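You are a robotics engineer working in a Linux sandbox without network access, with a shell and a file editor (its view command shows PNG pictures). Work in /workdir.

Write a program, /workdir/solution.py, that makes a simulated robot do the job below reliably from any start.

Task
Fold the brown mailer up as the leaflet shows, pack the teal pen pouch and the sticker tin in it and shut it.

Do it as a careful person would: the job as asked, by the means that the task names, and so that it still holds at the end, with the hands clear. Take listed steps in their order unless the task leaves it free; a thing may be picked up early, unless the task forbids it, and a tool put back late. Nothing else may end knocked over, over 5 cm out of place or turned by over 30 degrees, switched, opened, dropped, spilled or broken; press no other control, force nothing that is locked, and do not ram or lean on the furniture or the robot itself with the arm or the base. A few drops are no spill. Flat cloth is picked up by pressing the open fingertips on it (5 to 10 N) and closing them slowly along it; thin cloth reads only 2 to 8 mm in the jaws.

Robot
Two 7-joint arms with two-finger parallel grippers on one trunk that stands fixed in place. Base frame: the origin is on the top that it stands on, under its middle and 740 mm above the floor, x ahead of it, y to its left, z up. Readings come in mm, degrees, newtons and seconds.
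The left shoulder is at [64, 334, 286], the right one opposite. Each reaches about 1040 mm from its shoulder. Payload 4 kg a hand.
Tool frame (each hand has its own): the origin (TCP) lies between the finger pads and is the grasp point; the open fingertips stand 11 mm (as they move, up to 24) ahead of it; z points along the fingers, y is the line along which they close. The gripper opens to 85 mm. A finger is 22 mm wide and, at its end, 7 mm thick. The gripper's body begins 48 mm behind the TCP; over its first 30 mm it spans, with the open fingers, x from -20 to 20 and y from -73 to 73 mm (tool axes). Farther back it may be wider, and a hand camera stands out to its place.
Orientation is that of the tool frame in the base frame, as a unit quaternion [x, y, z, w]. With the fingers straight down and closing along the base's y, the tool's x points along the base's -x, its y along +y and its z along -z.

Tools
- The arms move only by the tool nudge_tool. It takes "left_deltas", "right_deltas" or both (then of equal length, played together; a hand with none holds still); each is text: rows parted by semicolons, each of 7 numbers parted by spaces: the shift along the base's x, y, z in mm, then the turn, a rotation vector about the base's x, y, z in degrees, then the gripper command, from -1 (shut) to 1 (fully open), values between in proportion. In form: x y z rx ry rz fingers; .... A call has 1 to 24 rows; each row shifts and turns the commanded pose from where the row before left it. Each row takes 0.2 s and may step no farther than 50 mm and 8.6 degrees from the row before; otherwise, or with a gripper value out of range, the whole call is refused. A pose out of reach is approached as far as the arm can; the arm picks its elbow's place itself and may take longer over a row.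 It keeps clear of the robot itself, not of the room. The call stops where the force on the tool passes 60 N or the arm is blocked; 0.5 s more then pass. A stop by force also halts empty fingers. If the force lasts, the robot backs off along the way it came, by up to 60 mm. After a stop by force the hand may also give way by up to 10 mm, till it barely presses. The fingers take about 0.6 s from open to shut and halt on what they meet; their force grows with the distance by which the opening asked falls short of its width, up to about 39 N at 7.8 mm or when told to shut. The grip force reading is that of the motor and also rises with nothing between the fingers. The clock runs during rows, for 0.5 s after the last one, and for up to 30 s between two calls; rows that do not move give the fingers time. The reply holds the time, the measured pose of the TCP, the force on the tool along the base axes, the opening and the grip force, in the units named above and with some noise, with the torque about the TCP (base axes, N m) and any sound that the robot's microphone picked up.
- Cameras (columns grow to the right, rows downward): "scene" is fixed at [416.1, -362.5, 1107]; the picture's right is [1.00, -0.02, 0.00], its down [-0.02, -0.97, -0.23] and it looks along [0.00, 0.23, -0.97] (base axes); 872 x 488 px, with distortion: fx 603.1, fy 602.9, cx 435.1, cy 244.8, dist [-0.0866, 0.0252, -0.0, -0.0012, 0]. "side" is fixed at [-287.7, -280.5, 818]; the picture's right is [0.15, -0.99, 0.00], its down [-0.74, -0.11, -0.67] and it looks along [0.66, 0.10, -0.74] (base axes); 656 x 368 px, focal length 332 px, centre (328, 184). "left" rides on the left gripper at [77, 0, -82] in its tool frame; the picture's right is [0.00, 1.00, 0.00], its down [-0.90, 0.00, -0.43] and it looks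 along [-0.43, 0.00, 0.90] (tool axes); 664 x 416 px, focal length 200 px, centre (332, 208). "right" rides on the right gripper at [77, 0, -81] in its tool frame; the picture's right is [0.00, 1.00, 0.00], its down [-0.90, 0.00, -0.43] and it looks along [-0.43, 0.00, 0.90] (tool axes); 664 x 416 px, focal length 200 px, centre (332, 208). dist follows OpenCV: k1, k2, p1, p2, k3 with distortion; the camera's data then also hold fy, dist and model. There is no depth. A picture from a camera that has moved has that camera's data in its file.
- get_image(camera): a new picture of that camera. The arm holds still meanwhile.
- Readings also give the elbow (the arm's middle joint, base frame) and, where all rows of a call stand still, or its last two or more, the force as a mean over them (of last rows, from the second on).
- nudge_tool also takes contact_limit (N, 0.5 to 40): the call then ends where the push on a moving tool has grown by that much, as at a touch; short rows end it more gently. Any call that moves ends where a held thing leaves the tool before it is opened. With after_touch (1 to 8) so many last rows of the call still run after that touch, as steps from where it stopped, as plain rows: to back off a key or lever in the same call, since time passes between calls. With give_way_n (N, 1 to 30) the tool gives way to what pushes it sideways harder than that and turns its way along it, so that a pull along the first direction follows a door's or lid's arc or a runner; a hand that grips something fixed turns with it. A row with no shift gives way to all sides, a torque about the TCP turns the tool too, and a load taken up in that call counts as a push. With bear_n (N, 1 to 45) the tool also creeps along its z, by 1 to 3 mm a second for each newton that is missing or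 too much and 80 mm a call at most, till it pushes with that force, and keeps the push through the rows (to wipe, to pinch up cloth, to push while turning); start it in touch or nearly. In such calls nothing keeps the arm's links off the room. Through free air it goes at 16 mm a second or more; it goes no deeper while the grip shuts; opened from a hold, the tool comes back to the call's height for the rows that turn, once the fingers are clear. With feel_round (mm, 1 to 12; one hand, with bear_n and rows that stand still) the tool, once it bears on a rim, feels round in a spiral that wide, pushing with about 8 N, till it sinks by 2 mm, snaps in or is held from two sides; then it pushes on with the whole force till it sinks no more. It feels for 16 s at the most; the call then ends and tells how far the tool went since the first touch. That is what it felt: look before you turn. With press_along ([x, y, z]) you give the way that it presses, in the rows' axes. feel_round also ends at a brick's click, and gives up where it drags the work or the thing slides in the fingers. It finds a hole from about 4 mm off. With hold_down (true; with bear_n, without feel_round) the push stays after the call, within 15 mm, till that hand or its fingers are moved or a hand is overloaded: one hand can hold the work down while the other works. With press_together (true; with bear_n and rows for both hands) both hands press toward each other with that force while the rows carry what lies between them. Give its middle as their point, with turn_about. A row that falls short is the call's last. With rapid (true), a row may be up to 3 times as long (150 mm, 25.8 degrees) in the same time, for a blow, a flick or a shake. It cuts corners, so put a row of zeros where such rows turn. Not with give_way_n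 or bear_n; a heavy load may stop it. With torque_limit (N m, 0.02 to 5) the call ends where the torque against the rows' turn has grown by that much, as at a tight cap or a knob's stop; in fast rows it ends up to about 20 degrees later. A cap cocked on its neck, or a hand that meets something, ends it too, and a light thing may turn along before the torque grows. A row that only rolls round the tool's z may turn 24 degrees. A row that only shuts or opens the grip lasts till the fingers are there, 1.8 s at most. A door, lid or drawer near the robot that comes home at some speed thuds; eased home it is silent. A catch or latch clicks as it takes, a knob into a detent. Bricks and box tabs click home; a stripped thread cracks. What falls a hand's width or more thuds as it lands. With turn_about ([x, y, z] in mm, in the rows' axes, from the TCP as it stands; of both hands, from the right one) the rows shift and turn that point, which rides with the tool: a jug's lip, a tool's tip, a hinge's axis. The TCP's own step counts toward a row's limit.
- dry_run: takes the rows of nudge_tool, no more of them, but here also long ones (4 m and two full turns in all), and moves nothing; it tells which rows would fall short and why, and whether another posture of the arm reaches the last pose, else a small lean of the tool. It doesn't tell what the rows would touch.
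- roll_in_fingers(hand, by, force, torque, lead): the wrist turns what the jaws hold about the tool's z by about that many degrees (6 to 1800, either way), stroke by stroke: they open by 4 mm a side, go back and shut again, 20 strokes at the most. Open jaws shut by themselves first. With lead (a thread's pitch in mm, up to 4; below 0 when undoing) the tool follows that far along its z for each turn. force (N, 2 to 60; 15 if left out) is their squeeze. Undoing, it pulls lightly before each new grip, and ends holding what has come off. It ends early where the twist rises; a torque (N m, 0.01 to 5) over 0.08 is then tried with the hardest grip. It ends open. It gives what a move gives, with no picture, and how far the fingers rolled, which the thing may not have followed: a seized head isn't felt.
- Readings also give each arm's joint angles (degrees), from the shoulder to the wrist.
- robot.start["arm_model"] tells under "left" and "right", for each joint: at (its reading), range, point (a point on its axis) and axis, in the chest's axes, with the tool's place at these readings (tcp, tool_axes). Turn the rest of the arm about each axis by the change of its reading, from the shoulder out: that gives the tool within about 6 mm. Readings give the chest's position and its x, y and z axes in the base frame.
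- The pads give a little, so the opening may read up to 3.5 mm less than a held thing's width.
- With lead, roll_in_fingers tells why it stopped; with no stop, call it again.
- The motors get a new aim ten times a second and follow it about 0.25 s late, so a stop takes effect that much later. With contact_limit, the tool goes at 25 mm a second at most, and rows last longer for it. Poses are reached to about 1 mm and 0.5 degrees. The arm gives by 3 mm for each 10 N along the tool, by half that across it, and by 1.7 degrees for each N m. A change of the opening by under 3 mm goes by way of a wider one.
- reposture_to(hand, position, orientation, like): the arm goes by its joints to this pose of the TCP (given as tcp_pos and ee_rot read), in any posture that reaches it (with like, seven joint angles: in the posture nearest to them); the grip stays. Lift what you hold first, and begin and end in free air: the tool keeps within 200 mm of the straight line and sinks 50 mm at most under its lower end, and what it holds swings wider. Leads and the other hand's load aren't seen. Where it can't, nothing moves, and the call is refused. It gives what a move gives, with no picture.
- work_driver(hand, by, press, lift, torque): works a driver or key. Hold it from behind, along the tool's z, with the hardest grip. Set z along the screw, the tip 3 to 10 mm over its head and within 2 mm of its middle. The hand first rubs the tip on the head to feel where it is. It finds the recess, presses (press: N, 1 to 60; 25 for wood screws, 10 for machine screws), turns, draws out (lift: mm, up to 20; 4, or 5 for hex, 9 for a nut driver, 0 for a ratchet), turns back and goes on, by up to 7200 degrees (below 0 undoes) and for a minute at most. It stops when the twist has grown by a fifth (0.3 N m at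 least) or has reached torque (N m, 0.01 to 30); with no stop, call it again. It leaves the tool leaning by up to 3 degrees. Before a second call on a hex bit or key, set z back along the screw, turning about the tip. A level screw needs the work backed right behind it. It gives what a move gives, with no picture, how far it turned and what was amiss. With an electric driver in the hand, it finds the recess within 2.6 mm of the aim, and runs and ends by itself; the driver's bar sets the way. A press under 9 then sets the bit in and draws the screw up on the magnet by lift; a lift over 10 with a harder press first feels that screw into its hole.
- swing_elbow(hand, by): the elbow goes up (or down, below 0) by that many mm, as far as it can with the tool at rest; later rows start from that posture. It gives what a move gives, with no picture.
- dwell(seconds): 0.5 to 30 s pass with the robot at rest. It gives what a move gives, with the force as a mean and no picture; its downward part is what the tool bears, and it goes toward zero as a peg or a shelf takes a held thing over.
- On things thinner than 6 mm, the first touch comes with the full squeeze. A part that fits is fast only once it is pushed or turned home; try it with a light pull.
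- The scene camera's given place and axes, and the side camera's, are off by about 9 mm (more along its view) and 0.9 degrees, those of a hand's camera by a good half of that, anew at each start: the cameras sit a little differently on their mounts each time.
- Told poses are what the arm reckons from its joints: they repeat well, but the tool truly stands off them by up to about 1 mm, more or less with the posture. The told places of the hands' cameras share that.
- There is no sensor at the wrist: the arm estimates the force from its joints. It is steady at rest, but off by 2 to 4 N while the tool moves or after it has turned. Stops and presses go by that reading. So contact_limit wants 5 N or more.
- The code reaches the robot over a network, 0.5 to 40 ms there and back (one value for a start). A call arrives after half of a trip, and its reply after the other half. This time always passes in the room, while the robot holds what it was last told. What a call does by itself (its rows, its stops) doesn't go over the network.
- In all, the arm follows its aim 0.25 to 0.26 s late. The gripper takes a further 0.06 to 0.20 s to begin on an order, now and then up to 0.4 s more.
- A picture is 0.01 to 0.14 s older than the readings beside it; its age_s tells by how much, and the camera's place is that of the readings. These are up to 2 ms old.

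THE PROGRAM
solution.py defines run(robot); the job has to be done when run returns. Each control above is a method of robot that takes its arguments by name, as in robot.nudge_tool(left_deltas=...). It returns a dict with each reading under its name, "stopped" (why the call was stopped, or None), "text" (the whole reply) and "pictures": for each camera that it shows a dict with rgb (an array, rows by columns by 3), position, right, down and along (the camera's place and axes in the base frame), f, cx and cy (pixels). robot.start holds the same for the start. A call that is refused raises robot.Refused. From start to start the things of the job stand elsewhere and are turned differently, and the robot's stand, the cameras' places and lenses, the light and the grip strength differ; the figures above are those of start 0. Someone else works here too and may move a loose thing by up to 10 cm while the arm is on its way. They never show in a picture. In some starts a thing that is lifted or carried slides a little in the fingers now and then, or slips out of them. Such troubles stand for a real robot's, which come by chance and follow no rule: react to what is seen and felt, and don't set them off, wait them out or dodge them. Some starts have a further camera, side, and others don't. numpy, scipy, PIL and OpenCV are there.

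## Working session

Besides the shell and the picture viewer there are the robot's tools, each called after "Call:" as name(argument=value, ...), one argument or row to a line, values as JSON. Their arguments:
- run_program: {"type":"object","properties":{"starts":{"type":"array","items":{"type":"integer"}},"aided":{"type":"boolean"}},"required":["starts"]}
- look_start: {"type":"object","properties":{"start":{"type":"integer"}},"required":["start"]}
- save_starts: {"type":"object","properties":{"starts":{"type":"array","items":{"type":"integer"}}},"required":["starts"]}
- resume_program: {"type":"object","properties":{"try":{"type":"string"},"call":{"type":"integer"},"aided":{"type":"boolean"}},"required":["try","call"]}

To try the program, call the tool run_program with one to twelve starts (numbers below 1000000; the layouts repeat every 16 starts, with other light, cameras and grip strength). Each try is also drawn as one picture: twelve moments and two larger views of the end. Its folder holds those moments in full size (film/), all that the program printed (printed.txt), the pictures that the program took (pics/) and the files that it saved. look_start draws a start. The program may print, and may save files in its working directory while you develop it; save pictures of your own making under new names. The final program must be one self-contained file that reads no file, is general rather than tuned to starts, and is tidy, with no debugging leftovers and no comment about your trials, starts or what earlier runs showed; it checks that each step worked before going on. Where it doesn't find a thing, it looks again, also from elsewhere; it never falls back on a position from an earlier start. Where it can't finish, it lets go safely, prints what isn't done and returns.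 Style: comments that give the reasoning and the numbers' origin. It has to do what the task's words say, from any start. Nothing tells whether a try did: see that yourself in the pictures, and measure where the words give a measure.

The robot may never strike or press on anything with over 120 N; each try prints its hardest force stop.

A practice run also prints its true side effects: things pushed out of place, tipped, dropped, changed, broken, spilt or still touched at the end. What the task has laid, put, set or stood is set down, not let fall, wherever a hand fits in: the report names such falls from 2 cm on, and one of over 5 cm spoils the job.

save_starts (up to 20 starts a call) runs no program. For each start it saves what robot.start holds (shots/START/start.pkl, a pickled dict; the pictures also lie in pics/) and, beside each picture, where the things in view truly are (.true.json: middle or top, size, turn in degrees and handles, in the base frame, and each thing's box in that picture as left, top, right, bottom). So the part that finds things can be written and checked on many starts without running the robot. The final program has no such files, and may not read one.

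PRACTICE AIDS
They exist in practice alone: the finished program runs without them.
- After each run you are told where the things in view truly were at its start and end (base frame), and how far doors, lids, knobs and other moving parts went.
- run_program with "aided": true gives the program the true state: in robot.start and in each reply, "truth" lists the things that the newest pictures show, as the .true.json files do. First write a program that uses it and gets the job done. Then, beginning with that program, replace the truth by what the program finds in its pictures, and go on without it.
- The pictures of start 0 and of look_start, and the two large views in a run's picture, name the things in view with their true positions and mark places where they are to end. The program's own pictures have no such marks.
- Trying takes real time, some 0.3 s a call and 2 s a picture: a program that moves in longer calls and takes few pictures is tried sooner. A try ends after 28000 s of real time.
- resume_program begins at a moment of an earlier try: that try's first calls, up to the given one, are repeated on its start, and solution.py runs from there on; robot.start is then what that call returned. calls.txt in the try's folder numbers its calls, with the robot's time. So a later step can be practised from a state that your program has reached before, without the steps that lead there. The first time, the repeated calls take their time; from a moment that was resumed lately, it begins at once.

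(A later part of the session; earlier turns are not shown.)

```bash
cd /workdir && cat src/45_track.py src/50_plan.py; cat h_aided.py; cat lo lg
```

```text
# ---------------------------------------------------------------------------- measuring the box

EDGE_IS_CREASE = EDGE_NEXT == np.array(
    [NAMES.index(panel.parent) if panel.parent else -2 for panel in PANELS.values()])[EDGE_PANEL]
EDGE_IS_CUT = ~EDGE_IS_CREASE & np.array(
    [beyond < 0 or PANELS[NAMES[beyond]].parent != NAMES[own]
     for own, beyond in zip(EDGE_PANEL, EDGE_NEXT)])


def carried_by(name):
    """The numbers of a panel and of all that hang on it."""
    children = [child for child in NAMES if PANELS[child].parent == name]
    return sum(map(carried_by, children), [NAMES.index(name)])


class Outline:
    """The edges of the box that a view should show: where, and which way is out of the card."""

    def __init__(self, view, place, folds, panels=None):
        R, t = panel_frames(folds)
        bent = np.array([abs(folds[name]) > 25 for name in NAMES])[EDGE_PANEL]
        wanted = EDGE_IS_CUT | EDGE_IS_CREASE & bent
        index = np.flatnonzero(wanted if panels is None else wanted & np.isin(EDGE_PANEL, panels))
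        own, points = EDGE_PANEL[index], box_edges(folds)[index]
        camera = local(view.position, place)
        outward, face = np.einsum("nij,nj->ni", R[own], EDGE_OUT[index]), R[own, :, 2]
        across = unit(np.cross(np.cross(face, outward), points - camera))
        across *= np.sign((across * outward).sum(1))[:, None]
        # Of the two corners of a cut edge, the outer one in the picture bounds the card.
        corner = HALF_CARD * face * np.sign((face * across).sum(1))[:, None]
        points = points + corner

        # Follow each line of sight in each panel's flat frame to see whether the panel is in it.
        start = np.einsum("pji,pj->pi", R, camera - t)[:, None]
        sight = (points + across - camera) @ R
        part = (HALF_CARD - start[..., 2]) / (sight[..., 2] + 1e-9)
        numbers = np.arange(len(NAMES))[:, None]
        hidden = (panel_at(start + part[..., None] * sight) == numbers) & (numbers != own)
        hidden &= (part > 0) & (part < 1 - 4 / norm(sight))

        pixels = view.project(placed(points, place))
        shown = ~hidden.any(0) & (view.sample(view.free, pixels) > 0.99)
        self.view, self.index, self.corner = view, index[shown], corner[shown]
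        self.pixels = pixels[shown]
        self.normal = unit(view.project(placed(points + across, place)) - pixels)[shown]
        along = view.project(placed(points + np.cross(face, outward), place)) - pixels
        self.along = unit(along[shown])
        self.normal = unit(self.normal - self.along * (self.normal * self.along).sum(1)[:, None])
        # Creases are rounded, and edges seen end on fill few pixels: both count for less.
        self.weight = np.where(EDGE_IS_CUT[self.index], 1, 0.5) * np.minimum(norm(along[shown]) * 2, 1)

    def offsets(self, edges, place):
        """How many pixels outward the edges move if the box or the camera is changed."""
        pixels = self.view.project(placed(edges[self.index] + self.corner, place))
        return ((pixels - self.pixels) * self.normal).sum(1)

    def match(self, sigma):
        """For each edge, the offset of the nearest step in the picture that has card on its
        inner side, and how well (0 to 1) that step agrees within about `sigma` pixels."""
        view = self.view
        steps = np.arange(-np.ceil(2.5 * sigma) - 4, np.ceil(2.5 * sigma) + 5)
        pixels = (self.pixels[:, None, None] + steps[:, None, None] * self.normal[:, None, None]
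                  + vec(-3, -1.5, 0, 1.5, 3)[:, None] * self.along[:, None, None])
        red, light, free = (view.sample(c, pixels).mean(2) for c in (view.red, view.light, view.free))
        red_step, light_step = (3.4 * ndimage.gaussian_filter1d(c, 0.8, order=1, mode="nearest")
                                for c in (red, light))
        # Colour is noisy in the dark; the wood's grain stays under a step of 0.2 in brightness.
        strength = np.hypot(red_step * np.exp(np.minimum(light, 0)), light_step / 0.3)
        before, peak, after = strength[:, 2:-4], strength[:, 3:-3], strength[:, 4:-2]
        tallest = ndimage.maximum_filter1d(strength, 5)[:, 3:-3]
        where = steps[3:-3] + np.clip((after - before) / (4 * peak - 2 * (before + after) + 1e-6), -1, 1)
        vote = (peak >= tallest) * np.clip(2.5 * peak - 0.75, 0, 1) * (free[:, :-6] * free[:, 6:] > 0.9)
        vote *= np.clip(2 * np.maximum(red[:, 1:-5], red[:, 2:-4]), 0, 1)
        vote *= np.exp(-0.5 * (where / sigma) ** 2)
        best = np.arange(len(vote)), vote.argmax(1)
        return where[best], vote[best]


def agreement(views, place, folds, panels=None, sigma=1.5):
    """How many of the expected edges the pictures bear out, and how many are expected."""
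    outlines = [Outline(view, place, folds, panels) for view in views]
    return (sum(outline.match(sigma)[1] @ outline.weight for outline in outlines),
            sum(outline.weight.sum() for outline in outlines))


class Mounts:
    """How each camera sits off its told pose (see View.error), and how surely that is known.
    The first spreads are those of the robot's description; the flat blank is the test chart."""

    def __init__(self):
        self.errors = np.zeros(6 * len(CAMERAS))
        self.certainty = np.diag(np.kron((2, 1, 1), (3, 3, 6, 0.3, 0.3, 0.3)) ** -2.0)

    def apply(self, views):
        for view in views:
            view.error = self.errors.reshape(-1, 6)[CAMERAS.index(view.camera)]


def fit_box(views, place, folds, free=(), mounts=None, sigmas=(4, 3, 2, 1.4, 1, 1)):
    """Least squares on the edges for the box's place and the creases `free`; `mounts`, if
    given, are improved along with them. The edges are sought ever more narrowly."""
    first = 3 + len(free)
    prior = state = np.r_[place, [folds[name] for name in free], mounts.errors if mounts else []]
    certainty = np.diag(np.r_[20, 20, np.full(len(state) - 2, 6.0)] ** -2)
    if mounts:
        certainty[first:, first:] = mounts.certainty

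    def unpack(values):
        if mounts:
            mounts.errors = values[first:]
            mounts.apply(views)
        return values[:3], {**folds, **dict(zip(free, values[3:first]))}

    for sigma in sigmas:
        outlines = [Outline(view, *unpack(state)) for view in views]
        miss, vote = map(np.concatenate, zip(*(outline.match(sigma) for outline in outlines)))
        weight = vote * np.concatenate([outline.weight for outline in outlines])
        slopes = []
        for nudge in 0.1 * np.eye(len(state)):
            nudged_place, nudged_folds = unpack(state + nudge)
            edges = box_edges(nudged_folds)
            slopes.append(np.concatenate([o.offsets(edges, nudged_place) for o in outlines]))
        slopes = np.array(slopes) / 0.1
        total = slopes * weight @ slopes.T + certainty
        state = state + np.linalg.solve(total, slopes * weight @ miss + certainty @ (prior - state))
    if mounts:
        mounts.certainty = np.linalg.inv(np.linalg.inv(total)[first:, first:])
    return unpack(state)


def scan_crease(views, place, folds, name, angles):
    """The one of `angles` at which the pictures best bear out a panel's edges."""
    def support(angle):
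        found, expected = agreement(views, place, {**folds, name: angle}, carried_by(name), 2.5)
        return found - 0.35 * expected - 0.02 * abs(angle - folds[name])

    return float(max(angles, key=support))


def likely_places(views, place, folds, reach, turn, count):
    """A few places within `reach` and `turn` of `place` where the box's edges fall on steps of
    the right direction in the pictures."""
    shifts = np.arange(-reach, reach + 1, 4)
    axes = place[0] + shifts, place[1] + shifts, place[2] + np.arange(-turn, turn + 1, 2)
    places = grid(*axes)
    score = np.zeros(len(places))
    for view in views:
        outline = Outline(view, place, folds)
        slopes = [np.array(np.gradient(cv2.GaussianBlur(c, (0, 0), 1.2))) * 4.2 * scale for c, scale
                  in ((view.red, np.exp(np.minimum(view.light, 0))), (view.light, 1 / 0.3))]
        direction = np.round(atan2(*outline.normal.T[::-1]) / 30) % 6
        points = box_edges(folds)[outline.index] + outline.corner
        for k in range(6):
            strength = np.hypot(*(sin(30 * k) * down + cos(30 * k) * right for down, right in slopes))
            steps = np.float32(np.clip(2.5 * strength - 1, 0, 1) * np.clip(4 * view.red, 0, 1))
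            steps = cv2.GaussianBlur(steps, (0, 0), 1.5) - 0.7 * cv2.GaussianBlur(steps, (0, 0), 10)
            steps *= view.free
            for point, weight in zip(points[direction == k][::2], outline.weight[direction == k][::2]):
                score += weight * view.sample(steps, view.project(placed([point], places)[:, 0]))
    peaks = ndimage.maximum_filter(score.reshape(list(map(len, axes))), 5).ravel() == score
    return places[peaks][np.argsort(-score[peaks])[:count]]


def track_box(views, place, guesses, fixed, unsure, reach):
    """The box's place and creases, and the share of its edges that the pictures bear out (0.6 to
    0.8 if right, under 0.4 by chance). The creases are near those of one of the `guesses`, except
    that `unsure` ones may be anywhere. If the box is not at `place` it is sought within `reach`."""
    def fitted(start, folds):
        free = [name for name in NAMES if name in unsure or abs(folds[name]) > 4 and name not in fixed]
        state = fit_box(views, start, folds, free, sigmas=(7, 5, 3.5, 2.5, 1.7, 1.2, 1))
        found, expected = agreement(views, *state)
        return *state, found / (expected + 20)

    states = [fitted(place, folds) for folds in guesses]
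    if max(share for _, _, share in states) < 0.53:
        states += [fitted(start, folds) for folds in guesses
                   for start in likely_places(views, place, folds, reach, 32, 4)]
    place, folds, share = max(states, key=lambda state: state[2])
    for name in unsure:
        folds[name] = scan_crease(views, place, folds, name, np.arange(-18, 121, 3))
    return fitted(place, folds) if unsure else (place, folds, share)


# ---------------------------------------------------------------------------- planning

def squeeze(margin, wanted):
    """The cost of a small margin: nothing at `wanted` or more, 1 when none is left."""
    return np.maximum(1 - margin / wanted, 0) ** 3


def least_gap(centres, radii, balls):
    """The least distance from the balls (..., n) to the balls (x, y, z, radius)."""
    gaps = norm(centres[..., None, :] - balls[:, :3]) - balls[:, 3]
    return (gaps.min(-1) - radii).min(-1)


def thinned(points):
    """The outermost point in each cell of a coarse grid."""
    points = points[np.argsort(-norm(points[:, :2]))]
    cells = np.c_[points[:, :2] // 25, np.digitize(points[:, 2], (4, 40))]
    return points[np.unique(cells, axis=0, return_index=True)[1]]


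def arm_line(side, centres):
    """Points along the links of an arm whose hand has these ball centres."""
    wrist = centres[..., -1, :]
    elbow = upright_elbow(side, wrist)
    return np.concatenate([centres[..., -5:-1, :], np.linspace(wrist, elbow, 5, axis=-2),
                           np.linspace(elbow, SHOULDER[side], 6, axis=-2)], -2)


def crossing(poses, places):
    """The cost of the two arms coming near each other, with their hands at {side: pose}."""
    left, right = (arm_line(side, placed(hand_shape(poses[side])[0], places)) for side in SIDES)
    distance = norm(left[:, :, None] - right[:, None])
    distance[:, :5, :5] = np.inf  # the hands' own gap doesn't depend on the place
    return squeeze(distance.min((1, 2)) - 105, 30)


def arm_balls(side, pose):
    """Balls that cover an arm with its hand at `pose` and its elbow up."""
    centres, radii = hand_shape(pose)
    links = arm_line(side, centres)[4:]
    return np.vstack([np.c_[centres, radii], np.c_[links, np.full(len(links), 55)]])


class Room:
    """What stays put: the table, the walls, the leaflet and the robot's trunk."""

    def __init__(self, views):
        self.edges = find_table(views)
        self.leaflet, _ = find_leaflet(views, self.on_table)

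    def on_table(self, points):
        """How far inside the table's edges points are."""
        return np.min([limit - points[..., :2] @ outward for outward, limit, _ in self.edges], 0)

    def wall_gap(self, points):
        return np.min([limit + (0 if wall else 1000) - points[..., :2] @ outward
                       for outward, limit, wall in self.edges], 0)

    def gap(self, points):
        """How far points are from anything that stays put, the table top apart."""
        near = local(points, self.leaflet)
        stand = norm(np.maximum(abs(near - LEAFLET_HALF * Z) - LEAFLET_HALF, 0))
        face = (LEAFLET_FRONT + LEAFLET_SLOPE * near[..., 2] - near[..., 1]) * 0.89
        z = points[..., 2]
        trunk = norm(points[..., :2]) - np.where(z < 200, 47, 25)
        columns = [norm(points[..., :2] - SHOULDER[side][:2]) - 47 for side in SIDES]
        robot = np.min([trunk, *columns], 0) + 1000 * (z < 4)  # flat card slides under its feet
        return np.min([self.wall_gap(points), np.maximum(stand, face) - 5, robot], 0)

    def strain(self, side, centres, radii):
        """How near an arm is to its limits or to the room (see `squeeze`), for hands given by
        their balls (..., n). The joints' limits are those of the arm model: the elbow keeps
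        the wrist 243 from the shoulder, the wrist bends by 117 and rolls by 175. A straight
        wrist is avoided too, since the elbow swings out wide there."""
        wrist = centres[..., -1, :]
        fingers = unit(centres[..., -2, :] - wrist)
        camera = unit(centres[..., 8, :] - centres[..., 9, :])
        elbow = upright_elbow(side, wrist)
        forearm = unit(wrist - elbow)
        along = (forearm * fingers).sum(-1)
        bend = atan2(norm(np.cross(forearm, fingers)), along)
        outward = forearm - along[..., None] * fingers
        roll = atan2(norm(np.cross(outward, camera)), (outward * camera).sum(-1))
        reach = norm(wrist - SHOULDER[side])
        links = np.linspace(SHOULDER[side][:2], wrist[..., :2], 10)  # as seen from above
        return (squeeze(reach - 245, 60) + squeeze(730 - reach, 50) + squeeze(117 - bend, 10)
                + squeeze(bend, 20) + squeeze(170 - roll, 30) + squeeze(norm(links).min(0) - 80, 30)
                + squeeze(norm(links - SHOULDER[-side][:2]).min(0) - 130, 120)
                + squeeze((self.gap(centres) - radii).min(-1), 30)
                + squeeze(self.wall_gap(elbow) - 60, 40))

    def strain_at(self, side, pose, places):
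        """`strain` for a pose in the frame of a thing, for each of the thing's places."""
        centres, radii = hand_shape(pose)
        return self.strain(side, placed(centres, places), radii)

    def misfit(self, card, places):
        """The cost of places for the box: `card` must be clear of the room, and the middle
        line of the floor, on which the hands press, well on the table."""
        middle = placed([(-90, 0, 0), (90, 0, 0)], places)
        return (squeeze(self.gap(placed(card, places)).min(-1), 20)
                + squeeze(self.on_table(middle).min(-1) - 20, 40))

    def slide_path(self, card, start, goal):
        """Places, about 8 mm apart, along which the box can slide from start to goal: straight,
        or by way of the best of many places in between."""
        scale = vec(1, 1, 3)  # a degree moves the blank's rim by about 3 mm
        goal = np.r_[goal[:2], start[2] + wrap(goal[2] - start[2])]
        offsets = np.arange(-160, 161, 40)
        vias = (start + goal) / 2 + grid(offsets, offsets, np.arange(-60, 61, 15))
        parts = np.linspace(0, 1, 11)[1:, None, None]
        ways = np.concatenate([start + parts * (vias - start), vias + parts * (goal - vias)])
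        cost = (squeeze(self.gap(placed(card, ways)).min(-1), 15)
                + squeeze(self.on_table(placed([card.mean(0)], ways))[..., 0] - 20, 30)).sum(0)
        via = vias[np.argmin(cost + (norm((vias - start) * scale) + norm((goal - vias) * scale)) / 200)]
        return np.array([start] + [a + part * (b - a) for a, b in ((start, via), (via, goal))
                                   for part in span(0, 1, 8 / (norm((b - a) * scale) + 1))])

    def route(self, side, start, goal, others, load=None):
        """Cost and poses of a way through free air from start to goal, clear of the balls `others`.
        Ways over several heights and with several detours are compared. A `load` (balls in
        the tool frame) is also kept low and over the table, in case it slips."""
        def swing(z):
            return rot(np.cross(-Z, z), atan2(norm(z[:2]), -z[2]))

        def yaw(pose):
            """Counted so that the camera never turns past its own shoulder, the last joint's stop."""
            heading = atan2(*(pose.drawn(HAND).p - SHOULDER[side])[1::-1])
            return heading + wrap(atan2(*(pose.R[:, 0] @ swing(pose.R[:, 2]))[1::-1]) - heading)

        first, last = yaw(start), yaw(goal)
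        turning = abs(last - first) + 60 * norm(goal.R[:, 2] - start.R[:, 2])
        parts = span(0, 1, 1 / max(6, turning / 7.5, norm(goal.p - start.p) / 36))
        turns = [swing((1 - k) * start.R[:, 2] + k * goal.R[:, 2]) @ rot(Z, first + k * (last - first))
                 @ tool_axes(-Z, X) for k in parts]
        opening = start.w if load is not None else min(start.w, goal.w)

        def line(pose, a, b):
            return [pose._replace(p=a + k * (b - a)) for k in span(0, 1, 36 / (norm(b - a) + 1))]

        def way(height, detour):
            a, b = (pose.raised(max(0, height - pose.p[2])).p for pose in (start, goal))
            across = [Pose(a + k * (b - a) + aside, R, opening)
                      for k, aside, R in zip(parts, detour, turns)]
            aside = detour[-1]
            return (line(start, start.p, a) + line(start, a, a + aside) + across
                    + line(goal, b + aside, b) + line(goal, b, goal.p))

        def length(poses):
            return norm(np.diff([pose.p for pose in [start] + poses], axis=0)).sum() / 400

        # Detours are bulges and side steps to six sides, and the swing around the arm's column.
        detours = [np.outer(shape, far * vec(cos(a), sin(a), 0)) for shape in (sin(180 * parts), parts ** 0)
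                   for far, a in [(0, 0), *grid((70, 170), range(0, 360, 60))]]
        a, b = (complex(*(pose.p - SHOULDER[side])[:2]) for pose in (start, goal))
        for wider in (1, 1.3):
            arc = a ** (1 - parts) * b ** parts * wider ** sin(180 * parts) - (a + parts * (b - a))
            detours.append(np.c_[arc.real, arc.imag, 0 * parts])
        best = np.inf, None
        for poses in sorted((way(height, detour) for height in (0, 90, 130, 180, 240, 300, 360)
                             for detour in detours), key=length):
            if length(poses) >= best[0]:
                break
            centres, radii = map(np.array, zip(*map(hand_shape, poses)))
            cost = self.strain(side, centres, radii) + 3 * squeeze(least_gap(centres, radii, others), 15)
            cost += squeeze(least_gap(arm_line(side, centres)[:, 5:], 45, others), 15)
            if load is not None:
                carried = np.array([pose.p + load[:, :3] @ pose.R.T for pose in poses])
                cost += squeeze(least_gap(carried, load[:, 3], others) + 10, 15)
                cost += squeeze((self.gap(carried) - load[:, 3]).min(1), 20)
                cost += np.minimum(squeeze(self.on_table(carried).min(1) - 20, 40), 1)
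            best = min(best, (length(poses) + cost.sum(), poses), key=lambda found: found[0])
        return best


class Rehearsal:
    """Stands in for the Job while a stage is run dry, and notes the room that it takes."""

    def __init__(self, stage, side, folds):
        self.folds, self.locked = dict(folds), set()
        self.hands, self.poses, self.pairs = {}, [], []
        self.card = thinned(box_edges(folds))
        stage.work(self, side)

    def move(self, paths, **_):
        for side, poses in paths.items():
            self.hands[side] = poses[-1]
            for pose in poses[::-1]:
                if not any(s == side and norm(hand_shape(pose)[0] - hand_shape(known)[0]).max() < 25
                           for s, known in self.poses):
                    self.poses.append((side, pose))

    def reach(self, poses, *_):
        self.move({side: [pose] for side, pose in poses.items()})
        self.wait()

    pinch = reach

    def press(self, side, pose, _):
        self.move({side: [pose]})

    def let_go(self, sides, distance=70):
        self.move({side: [self.hands[side].drawn(distance)] for side in sides})

    def wait(self, *_):
        self.pairs.append(dict(self.hands))

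    pack = wait

    def listen(self):
        return 2

    def pinches(self, _):
        return True

    def overhangs(self, _):
        return False

    def measure(self, guesses=({},)):
        self.expect(guesses[0])

    def expect(self, folds):
        before = dict(self.folds)
        for part in (0.1, 0.5, 1):
            self.folds.update({name: before[name] + part * (folds[name] - before[name]) for name in folds})
            self.card = thinned(np.vstack([self.card, box_edges(self.folds)]))

    def cost(self, room, places):
        """The stage's cost for each place of the box; facing the robot squarely is preferred."""
        if len(places) > 500:  # in parts, to save memory
            return np.concatenate([self.cost(room, part) for part in np.array_split(places, 2)])
        cost = room.misfit(self.card, places) + (wrap(places[:, 2] - 90) / 150) ** 2
        fit = cost < 3
        cost[fit] += np.max([room.strain_at(side, pose, places[fit]) for side, pose in self.poses]
                            + [crossing(pair, places[fit]) for pair in self.pairs], 0)
        return np.where(fit, cost, 1000)

    def footprint(self):
        """Balls for all that comes low enough to touch a thing lying on the table."""
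        hands = [np.column_stack(hand_shape(pose)) for _, pose in self.poses]
        balls = np.vstack([np.c_[self.card, np.zeros(len(self.card))], *hands])
        return balls[balls[:, 2] - balls[:, 3] < 40]




import sys,pickle,time,traceback
sys.path.insert(0,'/workdir')
np.set_printoptions(precision=1,suppress=True,linewidth=190)
TN={'front':'front wall','back':'back wall','lid':'lid','tuck':'tuck flap'}
for s_,n_ in ((1,'right'),(-1,'left')):
    for a_,b_ in {'front ear':'front ear','back ear':'back ear','wing':'lid wing','outer':'outer wall','top':'wall top','inner':'inner wall'}.items(): TN[a_,s_]=n_+' '+b_
REF={'back wall':(0,56.6),'front wall':(0,-56.6),'left outer wall':(-98.3,0),'right outer wall':(98.3,0)}
def short(n): return n if isinstance(n,str) else ''.join(w[0] for w in n[0].split())+'+-'[n[1]<0]
def true_place(T):
    t=T['brown mailer']
    A=np.array([(0,0)]+[REF[k] for k in REF if k in T])@[1,1j]; B=np.array([t['centre'][:2]]+[T[k]['pivot'][:2] for k in REF if k in T])@[1,1j]
    r=((B-B.mean())*np.conj(A-A.mean())).sum()+3300*np.exp(1j*np.radians(t['yaw'])); r/=abs(r); c=B.mean()-r*A.mean(); return np.array([c.real,c.imag,np.degrees(np.angle(r))])
class Spy:
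    "logs calls and collects truth"
    def __init__(s,robot): s.r=robot; s.start=robot.start; s.Refused=robot.Refused; s.T={}; s.n=0; s.f=open('log.txt','w'); s.job=None; s.pics={}; SPY.append(s)
    def __getattr__(s,name):
        def call(**kw):
            r=getattr(s.r,name)(**kw); s.n+=1
            if name=='get_image':
                for t in r.get('truth',[]): s.T[t['name'].replace('brown mailer ','')]=t
                p=dict(r['pictures'][kw['camera']]); p['rgb']=cv2.imencode('.png',p['rgb'],[cv2.IMWRITE_PNG_COMPRESSION,1])[1]; s.pics[kw['camera']]=p
            else:
                fr=[f for f in traceback.extract_stack()[:-1] if f.name not in('move','send','work','run','call','wait')and 'solution' in f.filename]
                line='%d %.0fs %s'%(s.n,r['clock'],'>'.join(f.name for f in fr[-2:])+(' '+name if name!='nudge_tool' else ''))
                pl=s.job.place if s.job.place is not None else np.zeros(3)
                for sd,h in ARM.items():
                    R=Rotation.from_quat(r[h+'_ee_rot']).as_matrix(); p=np.array(r[h+'_tcp_pos'])+R[:,2]*tip_length(min(85,r[h+'_width']))
                    line+=' %s%s[%.0f %.0f %.0f] F[%.0f %.0f %.0f] w%.0f'%(h[0],'*' if h+'_deltas' in kw else '',*local(p,pl),*(np.array(r[h+'_wrist_force'])@rot(Z,pl[2])),r[h+'_width'])
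                for k,v in r.items():
                    if v and not(k in('text','clock','truth','pictures') or k.startswith(('left_','right_','chest')) or 'joints allow' in k or 'so far' in k): line+=' | %s: %s'%(k[:40],str(v)[:110])
                s.log(line)
            return r
        return call
    def log(s,*a): print(*a,file=s.f,flush=True)
class Dev(Job):
    looks=0
    def look(self):
        self.robot.T={}; views=Job.look(self); self.looks+=1
        rec=dict(pictures=dict(self.robot.pics),reply={k:v for k,v in self.arms.reply.items() if k not in('pictures','truth')},T=self.robot.T,place=self.place,folds=dict(self.folds),errors=self.mounts.errors,colours=self.colours,n=self.robot.n,
                 by='>'.join(f.name for f in traceback.extract_stack()[-4:-1]),stage=self.todo[0].name if self.todo else 'end')
        pickle.dump(rec,open('look%02d.pkl'%self.looks,'wb')); return views
    def measure(self,*a,**k):
        before=self.place
        try: Job.measure(self,*a,**k)
        finally:
            T=self.robot.T; tf={k:T[n]['now'] for k,n in TN.items() if n in T}; last=getattr(self,'last',FLAT); self.last={**last,**tf}; t=T.get('brown mailer')
            self.robot.log('LOOK',self.looks,self.place.round().astype(int),'moved %.0f'%apart(self.place,before),*(['err',self.place-true_place(T)]+['tilt',t['tilt'],t['centre'][2]]*(t['tilt']>0 or t['centre'][2]>2) if t else []),
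              ' '.join('%s=%.0f(%.0f)'%(short(k),tf[k],self.folds[k]) for k in tf if abs(tf[k]-last[k])>2.5 or abs(tf[k]-self.folds[k])>8) if T else ' '.join('%s=(%.0f)'%(short(k),self.folds[k]) for k in (a[0] if a else ())))
    def sight(self,thing,how):
        place=self.things[thing]; got=how(self,thing); t=self.robot.T.get({POUCH:'teal pen pouch',TIN:'sticker tin'}[thing]); p=self.things[thing]
        if not got or norm((p-place)[:2])>8 or t and (t['tilt']>2 or norm(p[:2]-t['centre'][:2])>6): self.robot.log('SIGHT',self.looks,thing.name,got,'expected',place,'seen',p,'true',t and (t['centre'],t['yaw'],t['tilt']))
        return got
    def spot(self,thing): return self.sight(thing,Job.spot)
    def search(self,thing): return self.sight(thing,Job.search)
    def take_stock(self,views):
        s=Job.take_stock(self,views); self.robot.log('STOCK %.2f'%s,self.place,*self.things.values()); return s
    def prepare(self):
        st=self.todo[0]; self.robot.log('=====',st.name); self.tries=getattr(self,'tries',[])+[st.name]
        if self.tries.count(st.name)>3: raise SystemError('third try')
        pickle.dump((self.robot.n,{k:v for k,v in vars(self).items() if k in('colours','place','folds')},vars(self.room),vars(self.mounts),{t.name:p for t,p in self.things.items()},[t.name for t in self.packed],len(self.todo)),open('state%03d.pkl'%self.robot.n,'wb'))
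        return Job.prepare(self)
    def plan(self):
        p=Job.plan(self); self.robot.log('PLAN',' '.join('%+d'%s+(str(q.astype(int)) if i==0 or apart(q,p[i-1][2])>0 else '') for i,(_,s,q) in enumerate(p))); return p
    def transfer(self,thing,h):
        self.robot.log('TRANSFER',thing.name[-5:],'%.1f'%h.cost,h.side,'y%.0f lean%.0f'%(h.grasp.p[1],atan2(h.grasp.R[1,2],-h.grasp.R[2,2])),h.source.astype(int),h.target.astype(int)); Job.transfer(self,thing,h)
import builtins
SPY=[]
def print(*a,**k):
    if SPY and not k and sys._getframe(1).f_code.co_name in('transfer','perform','roll_side'): SPY[0].log('TROUBLE',*a); a=(SPY[0].n,str(a[0])[:110])
    builtins.print(*a,**k)
def run(robot):
    spy=Spy(robot); job=spy.job=Dev(spy)
    try: job.work(); print('DONE',job.arms.reply['clock'])
    except Exception as e: print('FAIL',job.todo[0].name,spy.n,repr(e)); spy.log(traceback.format_exc())
#!/bin/bash
# lo RUN START: compact overview (only looks with news)
python3 - "$@" <<'P'
import sys,glob,re
for st in sys.argv[2:]:
    f=glob.glob('/workdir/runs/*%s_start%s/log.txt'%(sys.argv[1],st))[0]; n=0; out='#### %s'%st
    for l in open(f):
        l=l.rstrip()
        m=re.match(r'(\d+) \d+s (\S*)',l)
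        if m:
            n=m[1]
            if '|' in l: out+=' {%s %s}'%(n,l.split('|',1)[1].replace('stopped: stopped in','').replace('heard:','').strip()[:60])
        elif l.startswith('====='): out+='\n%s %s:'%(n,l[6:].replace('fold the ',''))
        elif l.startswith('LOOK'):
            m=re.match(r'LOOK (\d+) \[(.*?)\] moved (\d+) (?:err \[(.*?)\])?(.*)',l+' '); e=[float(x) for x in (m[4] or '0').split()]
            if m[5].strip() or int(m[3])>4 or max(map(abs,e))>2: out+=' L%s%s%s %s;'%(m[1],' mv'+m[3] if int(m[3])>4 else '',' ERR%s'%e if max(map(abs,e))>2 else '',m[5].strip())
        elif l.startswith(('TROUBLE','SIGHT','TRANSFER')): out+='\n    '+re.sub(r'\s+',' ',l).replace('.0','').replace('. ',' ')[:170]
    print(out)
P
#!/bin/bash
# lg RUN START [pattern|a,b] : overview or call range
f=$(ls -d /workdir/runs/*$1_start$2)/log.txt
if [ -z "$3" ]; then grep -E "^[A-Z=]|\|" $f | cut -c1-${W:-200}; else awk -v a=$3 -v b=$4 '$1+0>0{n=$1+0} n>=a&&n<=b' $f | cut -c1-${W:-230}; fi
```

```bash
cd /workdir && W=170 ./lg 040 2 140 195; cat ed.py; cat src/40_vision.py
```

```text
140 288s perform>fold_front_ears dwell l[63 -38 35] F[3 -5 -4] w3 r[-63 -38 34] F[-5 4 4] w3
141 290s perform>fold_front_ears l*[94 -20 35] F[0 -8 -5] w3 r*[-94 -19 35] F[-4 3 2] w3
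142 291s fold_front_ears>let_go l*[93 -20 36] F[-3 -8 -5] w27 r*[-93 -18 35] F[-1 3 2] w27
143 292s fold_front_ears>let_go l*[94 -19 106] F[-3 -8 -5] w27 r*[-93 -18 105] F[-0 5 -0] w27
LOOK 20 [402 240 100] moved 2 err [-1.4 -0.3 -0. ] fe+=90(90) fe-=90(89)
===== raise the back wall
PLAN -1[408 240  80] +1 -1 +1 +1[324 160  80] +1 +1 +1
147 297s make_way>travel l[94 -21 106] F[-2 -8 -4] w27 r*[-260 94 259] F[-2 4 2] w40
148 300s go>travel l*[-31 -56 106] F[-1 -5 -2] w34 r[-260 93 259] F[-2 4 2] w40
LOOK 21 [402 240 100] moved 1 err [-0.7 -0.1 -0.1] 
152 302s prepare>slide l*[-30 -56 36] F[-1 -5 -3] w34 r[-260 94 259] F[-2 3 2] w40
153 303s prepare>slide l*[-30 -56 35] F[-2 -5 -3] w3 r[-260 94 259] F[-2 4 2] w40
154 305s prepare>slide l*[-49 -48 35] F[-2 -6 -3] w3 r[-260 94 259] F[-1 4 2] w40
155 306s prepare>slide l*[-30 -56 36] F[0 -6 -3] w34 r[-277 3 259] F[-3 3 2] w40
156 307s prepare>slide l*[-31 -56 127] F[1 -7 -4] w34 r[-277 3 259] F[-2 3 2] w40
LOOK 22 [408 239  80] moved 1 err [-0.6 -0.7 -0.2] 
160 311s go>travel l*[96 84 126] F[0 -9 -5] w50 r[-277 2 259] F[-2 3 2] w40
161 314s go>travel l[96 84 126] F[1 -8 -5] w50 r*[-95 84 126] F[-2 2 1] w50
LOOK 23 [408 239  80] moved 1 err [-0.9 -0.5 -0.1] 
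165 315s perform>raise_back_wall l[96 84 126] F[1 -8 -5] w50 r*[-96 84 85] F[-4 2 1] w45
166 316s raise_back_wall>pinch l[96 84 126] F[1 -8 -5] w50 r*[-95 84 26] F[-1 2 1] w45
167 318s raise_back_wall>pinch l[96 84 126] F[1 -8 -6] w50 r*[-95 84 23] F[-1 2 1] w3
168 319s perform>raise_back_wall l*[115 -16 114] F[1 -7 -6] w45 r[-95 84 23] F[-1 3 1] w3
169 321s perform>raise_back_wall l[115 -16 114] F[1 -7 -5] w45 r*[-96 69 34] F[-1 3 3] w3
170 323s perform>raise_back_wall l*[95 62 96] F[-0 -9 -5] w45 r[-96 70 34] F[-1 3 3] w3
171 324s raise_back_wall>pinch l*[95 62 36] F[-0 -7 -4] w45 r[-96 70 34] F[-2 4 3] w3
172 325s raise_back_wall>pinch l*[95 62 33] F[-2 -8 -4] w3 r[-95 70 34] F[-0 5 3] w3
173 327s raise_back_wall>let_go l[96 62 33] F[-0 -8 -3] w3 r*[-95 69 35] F[-2 4 3] w27
174 328s raise_back_wall>let_go l[96 62 33] F[-0 -8 -3] w3 r*[-97 34 95] F[-2 4 2] w27
175 329s perform>raise_back_wall l[96 62 33] F[-0 -8 -4] w3 r*[-115 -15 115] F[-4 4 2] w45
176 331s perform>raise_back_wall l*[95 45 32] F[0 -5 -2] w3 r[-115 -16 116] F[-3 4 2] w45
177 332s perform>raise_back_wall l[95 45 32] F[0 -6 -3] w3 r*[-96 45 98] F[-2 3 1] w45
178 333s raise_back_wall>pinch l[95 45 32] F[0 -6 -3] w3 r*[-96 45 38] F[-2 5 2] w45
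179 334s raise_back_wall>pinch l[95 45 32] F[-1 -6 -3] w3 r*[-95 45 36] F[-0 4 3] w3
180 335s raise_back_wall>let_go l*[95 44 32] F[1 -6 -5] w27 r[-95 45 37] F[-2 4 4] w3
181 336s raise_back_wall>let_go l*[95 11 94] F[0 -6 -6] w27 r[-95 45 37] F[-2 4 4] w3
182 337s perform>raise_back_wall l*[114 -14 115] F[1 -7 -4] w45 r[-95 45 37] F[-1 4 4] w3
183 339s perform>raise_back_wall l[115 -14 115] F[1 -7 -5] w45 r*[-95 29 36] F[-5 5 17] w3
184 340s perform>raise_back_wall l[115 -14 115] F[1 -7 -5] w45 r*[-94 29 35] F[-7 5 24] w3
185 343s go>travel l*[250 -3 101] F[-1 -6 -3] w0 r[-94 29 35] F[-7 5 23] w3
LOOK 24 [433 232  79] moved 28 err [-0.8 -2.4 -0.2] back=45(90) be-=91(81)
TROUBLE raise the back wall: the box is not where it was
189 347s recover>let_go l*[252 26 100] F[-1 -6 -3] w24 r*[-92 54 35] F[-3 3 1] w27
190 348s recover>let_go l*[251 14 170] F[-0 -6 -5] w24 r*[-93 18 81] F[-0 2 2] w27
191 352s go>travel l[251 14 169] F[-0 -6 -5] w24 r*[-492 -41 390] F[-3 3 1] w85
192 356s go>travel l*[17 57 390] F[1 -7 -5] w85 r[-492 -41 390] F[-2 3 0] w85
LOOK 25 [438 233  79] moved 6 err [ 2.5 -1.3 -0. ] tilt 18 19.0 back=18(19) be-=86(87)
===== raise the back wall
PLAN -1[437 233  79] +1 -1 +1[324 160  80] +1 +1 +1 +1
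import glob
def sub(a,b,n=1):
    hits=[f for f in sorted(glob.glob('/workdir/src/*.py')) if a in open(f).read()]
    c=sum(open(f).read().count(a) for f in hits)
    assert c==n or (n==0 and c),(c,a[:70])
    for f in hits: s=open(f).read(); open(f,'w').write(s.replace(a,b))
def redef(name,new,cls=None):
    "replace (or delete) a top-level def/class, or a method of cls"
    import ast
    for f in sorted(glob.glob('/workdir/src/*.py')):
        s=open(f).read(); body=ast.parse(s).body
        if cls: body=[m for c in body if getattr(c,'name',0)==cls for m in c.body]
        for n in body:
            if getattr(n,'name',0)==name:
                L=s.split('\n'); a=min([n.lineno]+[d.lineno for d in n.decorator_list])-1; b=n.end_lineno
                if not new.strip(): b+=1 if cls else 2
                open(f,'w').write('\n'.join(L[:a]+(new.strip('\n').split('\n') if new.strip() else [])+L[b:])); return
    raise KeyError(name)
# ---------------------------------------------------------------------------- seeing

CAMERAS = ("scene", "left", "right")


def ball_chain(start, end, radius):
    """Balls (x, y, z, radius) that cover a rod."""
    count = int(norm(end - start) / radius) + 2
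    return np.c_[np.linspace(start, end, count), np.full(count, radius)]


# The robot's own fixed parts: the arms' columns, the trunk's foot, bracket, pole and head.
TRUNK = np.vstack([ball_chain(SHOULDER[s] * (1, 1, 0), SHOULDER[s], 50) for s in SIDES]
                  + [ball_chain(vec(0, 0, 30), vec(0, 0, 110), 50),
                     ball_chain(vec(20, 0, 130), vec(-80, 0, 130), 42),
                     ball_chain(vec(-10, 0, 130), vec(-165, 0, 760), 24), [(-140, 0, 870, 70)]])


class View:
    """One picture with its camera, and which of its pixels are not hidden by the robot.

    Card and table top differ little in brightness, but card is redder. `red` is a mix of the
    log colour ratios in which the wood's grain cancels; it is 0 for the table, about 1 for
    flat card, up to 4 for card in shade and more for the floor. `warm` is 1 for the table and
    near 0 for anything grey."""

    def __init__(self, camera, picture, robot_balls, table_colour=None):
        self.camera = camera
        self.told = np.array(picture["position"], float)
        self.axes = np.array([picture[k] for k in ("right", "down", "along")], float)
        self.focal = vec(picture["f"], picture.get("fy", picture["f"]))
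        self.centre = vec(picture["cx"], picture["cy"])
        self.dist = np.array(picture.get("dist", np.zeros(5)), float)
        self.error = np.zeros(6)  # how the camera sits off its told pose: shift, then turn

        logs = np.log(cv2.GaussianBlur(np.float32(picture["rgb"]), (0, 0), 0.7) + 4)
        red_green, green_blue = logs[..., 0] - logs[..., 1], logs[..., 1] - logs[..., 2]
        red = 32 * red_green - 13 * green_blue
        self.light = logs[..., 1]
        self.free = self.not_behind(robot_balls)
        if table_colour is None:  # most of what is light and yellowish is table top
            wood = (self.free > 0.5) & (abs(green_blue - 0.29) < 0.13) & (abs(red - 1) < 3)
            wood &= self.light > 4.3
            table_colour = [np.percentile(c[wood] if wood.any() else c, 40)
                            for c in (red, green_blue, self.light)]
        self.table_colour = table_colour
        self.red = red - table_colour[0]
        self.warm = 1 + (green_blue - table_colour[1]) / 0.24
        self.light = self.light - table_colour[2]

    def not_behind(self, balls):
        height, width = self.light.shape
        pixels = grid(np.arange(1.5, height, 4), np.arange(1.5, width, 4))[:, ::-1]
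        flat = cv2.undistortPoints(((pixels - self.centre) / self.focal)[:, None], np.eye(3),
                                   self.dist)[:, 0]
        rays = unit(np.c_[flat, np.ones(len(flat))]) @ self.axes
        to_ball, radius = balls[:, :3] - self.told, balls[:, 3] + 3
        tangent = norm(to_ball) ** 2 - radius ** 2
        hit = rays @ to_ball[tangent > 0].T > np.sqrt(tangent[tangent > 0])
        return cv2.resize(np.float32(~hit.any(1)).reshape(-1, len(np.arange(1.5, width, 4))),
                          (width, height))

    @property
    def position(self):
        return self.told + self.error[:3] @ self.axes

    def project(self, points):
        """Pixels of points in the base frame; far outside the picture if behind the camera."""
        seen = (points - self.position) @ (self.axes.T @ rot(self.error[3:], norm(self.error[3:])))
        flat = np.clip(seen[..., :2] / np.maximum(seen[..., 2:], 1e-3), -3, 3)
        if self.dist.any():
            k1, k2, p1, p2, k3 = self.dist
            r2 = np.minimum(norm(flat)[..., None] ** 2, 2.5)
            skew = vec(p2, p1)
            flat = flat * (1 + r2 * (k1 + r2 * (k2 + r2 * k3)) + 2 * (flat @ skew)[..., None])
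            flat += r2 * skew
        return flat * self.focal + self.centre

    @staticmethod
    def sample(image, pixels):
        return ndimage.map_coordinates(image, np.moveaxis(pixels[..., ::-1], -1, 0), order=1)

    def wood(self):
        """Table top or flat card."""
        return (abs(self.warm - 1.1) < 0.65) & (abs(self.red - 0.3) < 1.7)

    def card(self):
        return self.wood() * np.clip(self.red + 0.1, 0, 1)

    def floor(self):
        return (self.warm > 1.9) | (self.red > 3)

    def paper(self):
        return (self.warm < 0.6) * np.clip((self.light + 0.8) / 0.7, 0, 1)

    def teal(self):
        return self.red < -8

    def tin(self):
        """Grey, and better still black: the tin's rim and its label."""
        return (self.warm < 0.6) * ~self.teal() * np.clip(0.4 - self.light, 0.2, 1)

    def lone(self):
        """Things have wood all round them; the robot and the walls reach in from the border."""
        return np.where(ndimage.binary_fill_holes(self.wood()), 1, 0.4)


def evidence_map(views, evidence, xs, ys, z):
    """The mean of evidence(view), over the views that see them, for a level grid of points."""
    points = grid(xs, ys, [z])
    total, seen = 0, 0.3
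    for view in views:
        pixels = view.project(points)
        free = view.sample(view.free, pixels)
        total = total + free * view.sample(np.float32(evidence(view)), pixels)
        seen = seen + free
    return np.float32(total / seen).reshape(len(xs), len(ys))


def locate(views, is_thing, inside, outside, middle, reach, cell, yaws, allowed=None):
    """The place (x, y, yaw) within `reach` of `middle` where the points `inside` look most like
    a thing and the points `outside` least, and how well they do (1 at best, 0 by chance)."""
    points = np.vstack([inside, outside])
    weights = np.r_[np.full(len(inside), 0.5 / len(inside)),
                    np.full(len(outside), -0.5 / len(outside))]
    xs, ys = (np.arange(m - reach, m + reach, cell) for m in middle[:2])
    maps = {z: evidence_map(views, lambda view: 2.0 * is_thing(view) - 1, xs, ys, z)
            for z in np.unique(points[:, 2])}
    half = int(norm(points[:, :2]).max() / cell) + 2
    mask = allowed(grid(xs, ys, [0])).reshape(len(xs), len(ys)) if allowed else True
    best = -2, None
    for yaw in yaws:
        cells = np.round(placed(points, (0, 0, yaw))[:, :2] / cell).astype(int) + half
        score = 0
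        for z, level in maps.items():
            kernel = np.zeros((2 * half + 1, 2 * half + 1), np.float32)
            np.add.at(kernel, tuple(cells[points[:, 2] == z].T), weights[points[:, 2] == z])
            score = score + cv2.filter2D(level, -1, kernel, borderType=cv2.BORDER_CONSTANT)
        score = np.where(mask, cv2.GaussianBlur(score, (0, 0), 1), -1)
        i, j = np.unravel_index(score.argmax(), score.shape)
        if score[i, j] > best[0]:
            best = score[i, j], vec(xs[i], ys[j], yaw)
    return best[::-1]


def find_blank(views):
    """Roughly where the flat blank lies: card inside its outline, none in a band around it."""
    points = grid(np.arange(-270, 271, 6), np.arange(-150, 296, 6), [HALF_CARD])
    column, row = (points[:, :2].astype(int) + 300).T
    gap = ndimage.distance_transform_edt(LABELS < 0)[row, column]
    return locate(views, View.card, points[gap == 0], points[(gap > 4) & (gap < 30)],
                  (350, 0), 850, 5, np.arange(-180, 180, 3))


# The leaflet's stand: half its size, where its face meets the table, and how far back the
# face goes for each mm of height.
LEAFLET_HALF, LEAFLET_FRONT, LEAFLET_SLOPE = vec(210, 97, 133), -90, 0.51


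def find_leaflet(views, on_table):
    """Where the leaflet stands: white along the border of its face and not just beyond."""
    def face(across, heights):
        across, height = grid(across, heights).T
        return np.c_[across, LEAFLET_FRONT + LEAFLET_SLOPE * height, np.maximum(height, 10)]

    across, heights = np.arange(-195, 196, 15), (10, 70, 130, 190, 255)
    inside = np.vstack([face(across, (10, 255)), face((-198, -185, 185, 198), heights)])
    outside = np.vstack([face(across, (-40, 285)), face((-240, -225, 225, 240), heights)])
    return locate(views, View.paper, inside, outside, (200, 0), 900, 8, np.arange(-180, 180, 4),
                  lambda points: on_table(points) > 110)


def find_table(views):
    """The table's four edges as (outward direction, distance from the origin, is it a wall).
    The top is the rectangle that holds the most wood and the least else. An edge counts as a
    wall unless the floor shows right behind it."""
    steps = np.arange(-1300, 1300, 8)
    points = grid(steps, steps)
    wood = evidence_map(views, lambda v: 1.5 * v.wood() - 0.5 - 4 * v.floor(),
                        steps, steps, 0).ravel()
    floor = evidence_map(views, lambda v: v.floor() - 0.4, steps, steps, 0).ravel()
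    wood /= 1 + (norm(points) / 800) ** 4  # far off, doors and shelves pass for wood
    points, wood, floor = points[wood != 0], wood[wood != 0], floor[wood != 0]

    def rectangle(angle):
        outward = np.array([(cos(angle + 90 * k), sin(angle + 90 * k)) for k in range(4)])
        distance, limit, wall = outward @ points.T, np.full(4, 300.0), [True] * 4
        for k in (0, 2, 1, 3) * 2:
            lane = (distance[k - 1] < limit[k - 1]) & (distance[k - 3] < limit[k - 3])
            lane &= distance[k] >= 0
            limit[k] = np.bincount(distance[k, lane].astype(int), wood[lane], 1).cumsum().argmax() + 4
            wall[k] = floor[lane & (abs(distance[k] - limit[k] - 90) < 70)].sum() <= 0
        return wood[(distance.T < limit).all(1)].sum(), list(zip(outward, limit, wall))

    rough = max(range(-45, 45, 5), key=lambda angle: rectangle(angle)[0])
    return max(map(rectangle, range(rough - 3, rough + 4)), key=lambda found: found[0])[1]


class Thing(namedtuple("Thing", "name width length corner height looks symmetry leans")):
    """A flat thing with rounded corners. In its own frame x runs across it and y along it."""

    def outline(self, grow, z):
        """Points around it, `grow` outside its rim."""
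        core = vec(self.width, self.length, 0) / 2 - self.corner * vec(1, 1, 0)
        angles = np.arange(5, 360, 10)
        outward = np.c_[cos(angles), sin(angles), 0 * angles]
        radius = self.corner + grow
        flanks = grid((-core[0] - radius, core[0] + radius), np.arange(-core[1], core[1], 6), [0])
        return np.vstack([np.sign(outward) * core + radius * outward, flanks]) + z * Z

    def balls(self):
        """Balls (x, y, z, radius) that cover it."""
        end = (self.length - self.width) / 2 * Y
        return ball_chain(self.height / 2 * Z - end, self.height / 2 * Z + end, self.width / 2)

    def find(self, views, allowed, middle=(300, 0), reach=900, ground=0):
        """Its place and score (see `locate`), if it lies at the height `ground`."""
        def looks(view):
            return self.looks(view) * (view.lone() if reach > 200 else 1)

        top = ground + self.height - 2
        inside = np.vstack([self.outline(grow, top) for grow in (-2, -5, -8, -11)])
        outside = np.vstack([self.outline(grow, top) for grow in (3, 6, 10, 14)])
        place, _ = locate(views, looks, inside, outside, middle, reach + self.length, 4,
                          range(0, self.symmetry, 10),
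                          lambda points: allowed(points) & (norm(points[:, :2] - middle) < reach))
        return locate(views, looks, inside, outside, place, self.length / 2 + 30, 1,
                      place[2] + np.arange(-7, 8))

    def turned_like(self, place, other):
        """The same place, counted with the yaw that is nearest to the other's."""
        return place - Z * self.symmetry * round((place[2] - other[2]) / self.symmetry)


POUCH = Thing("pen pouch", 52, 135, 18, 22, View.teal, 180, (-12, 0, 12))
TIN = Thing("sticker tin", 50, 50, 25, 17, View.tin, 10, (0, 12, 25))
```

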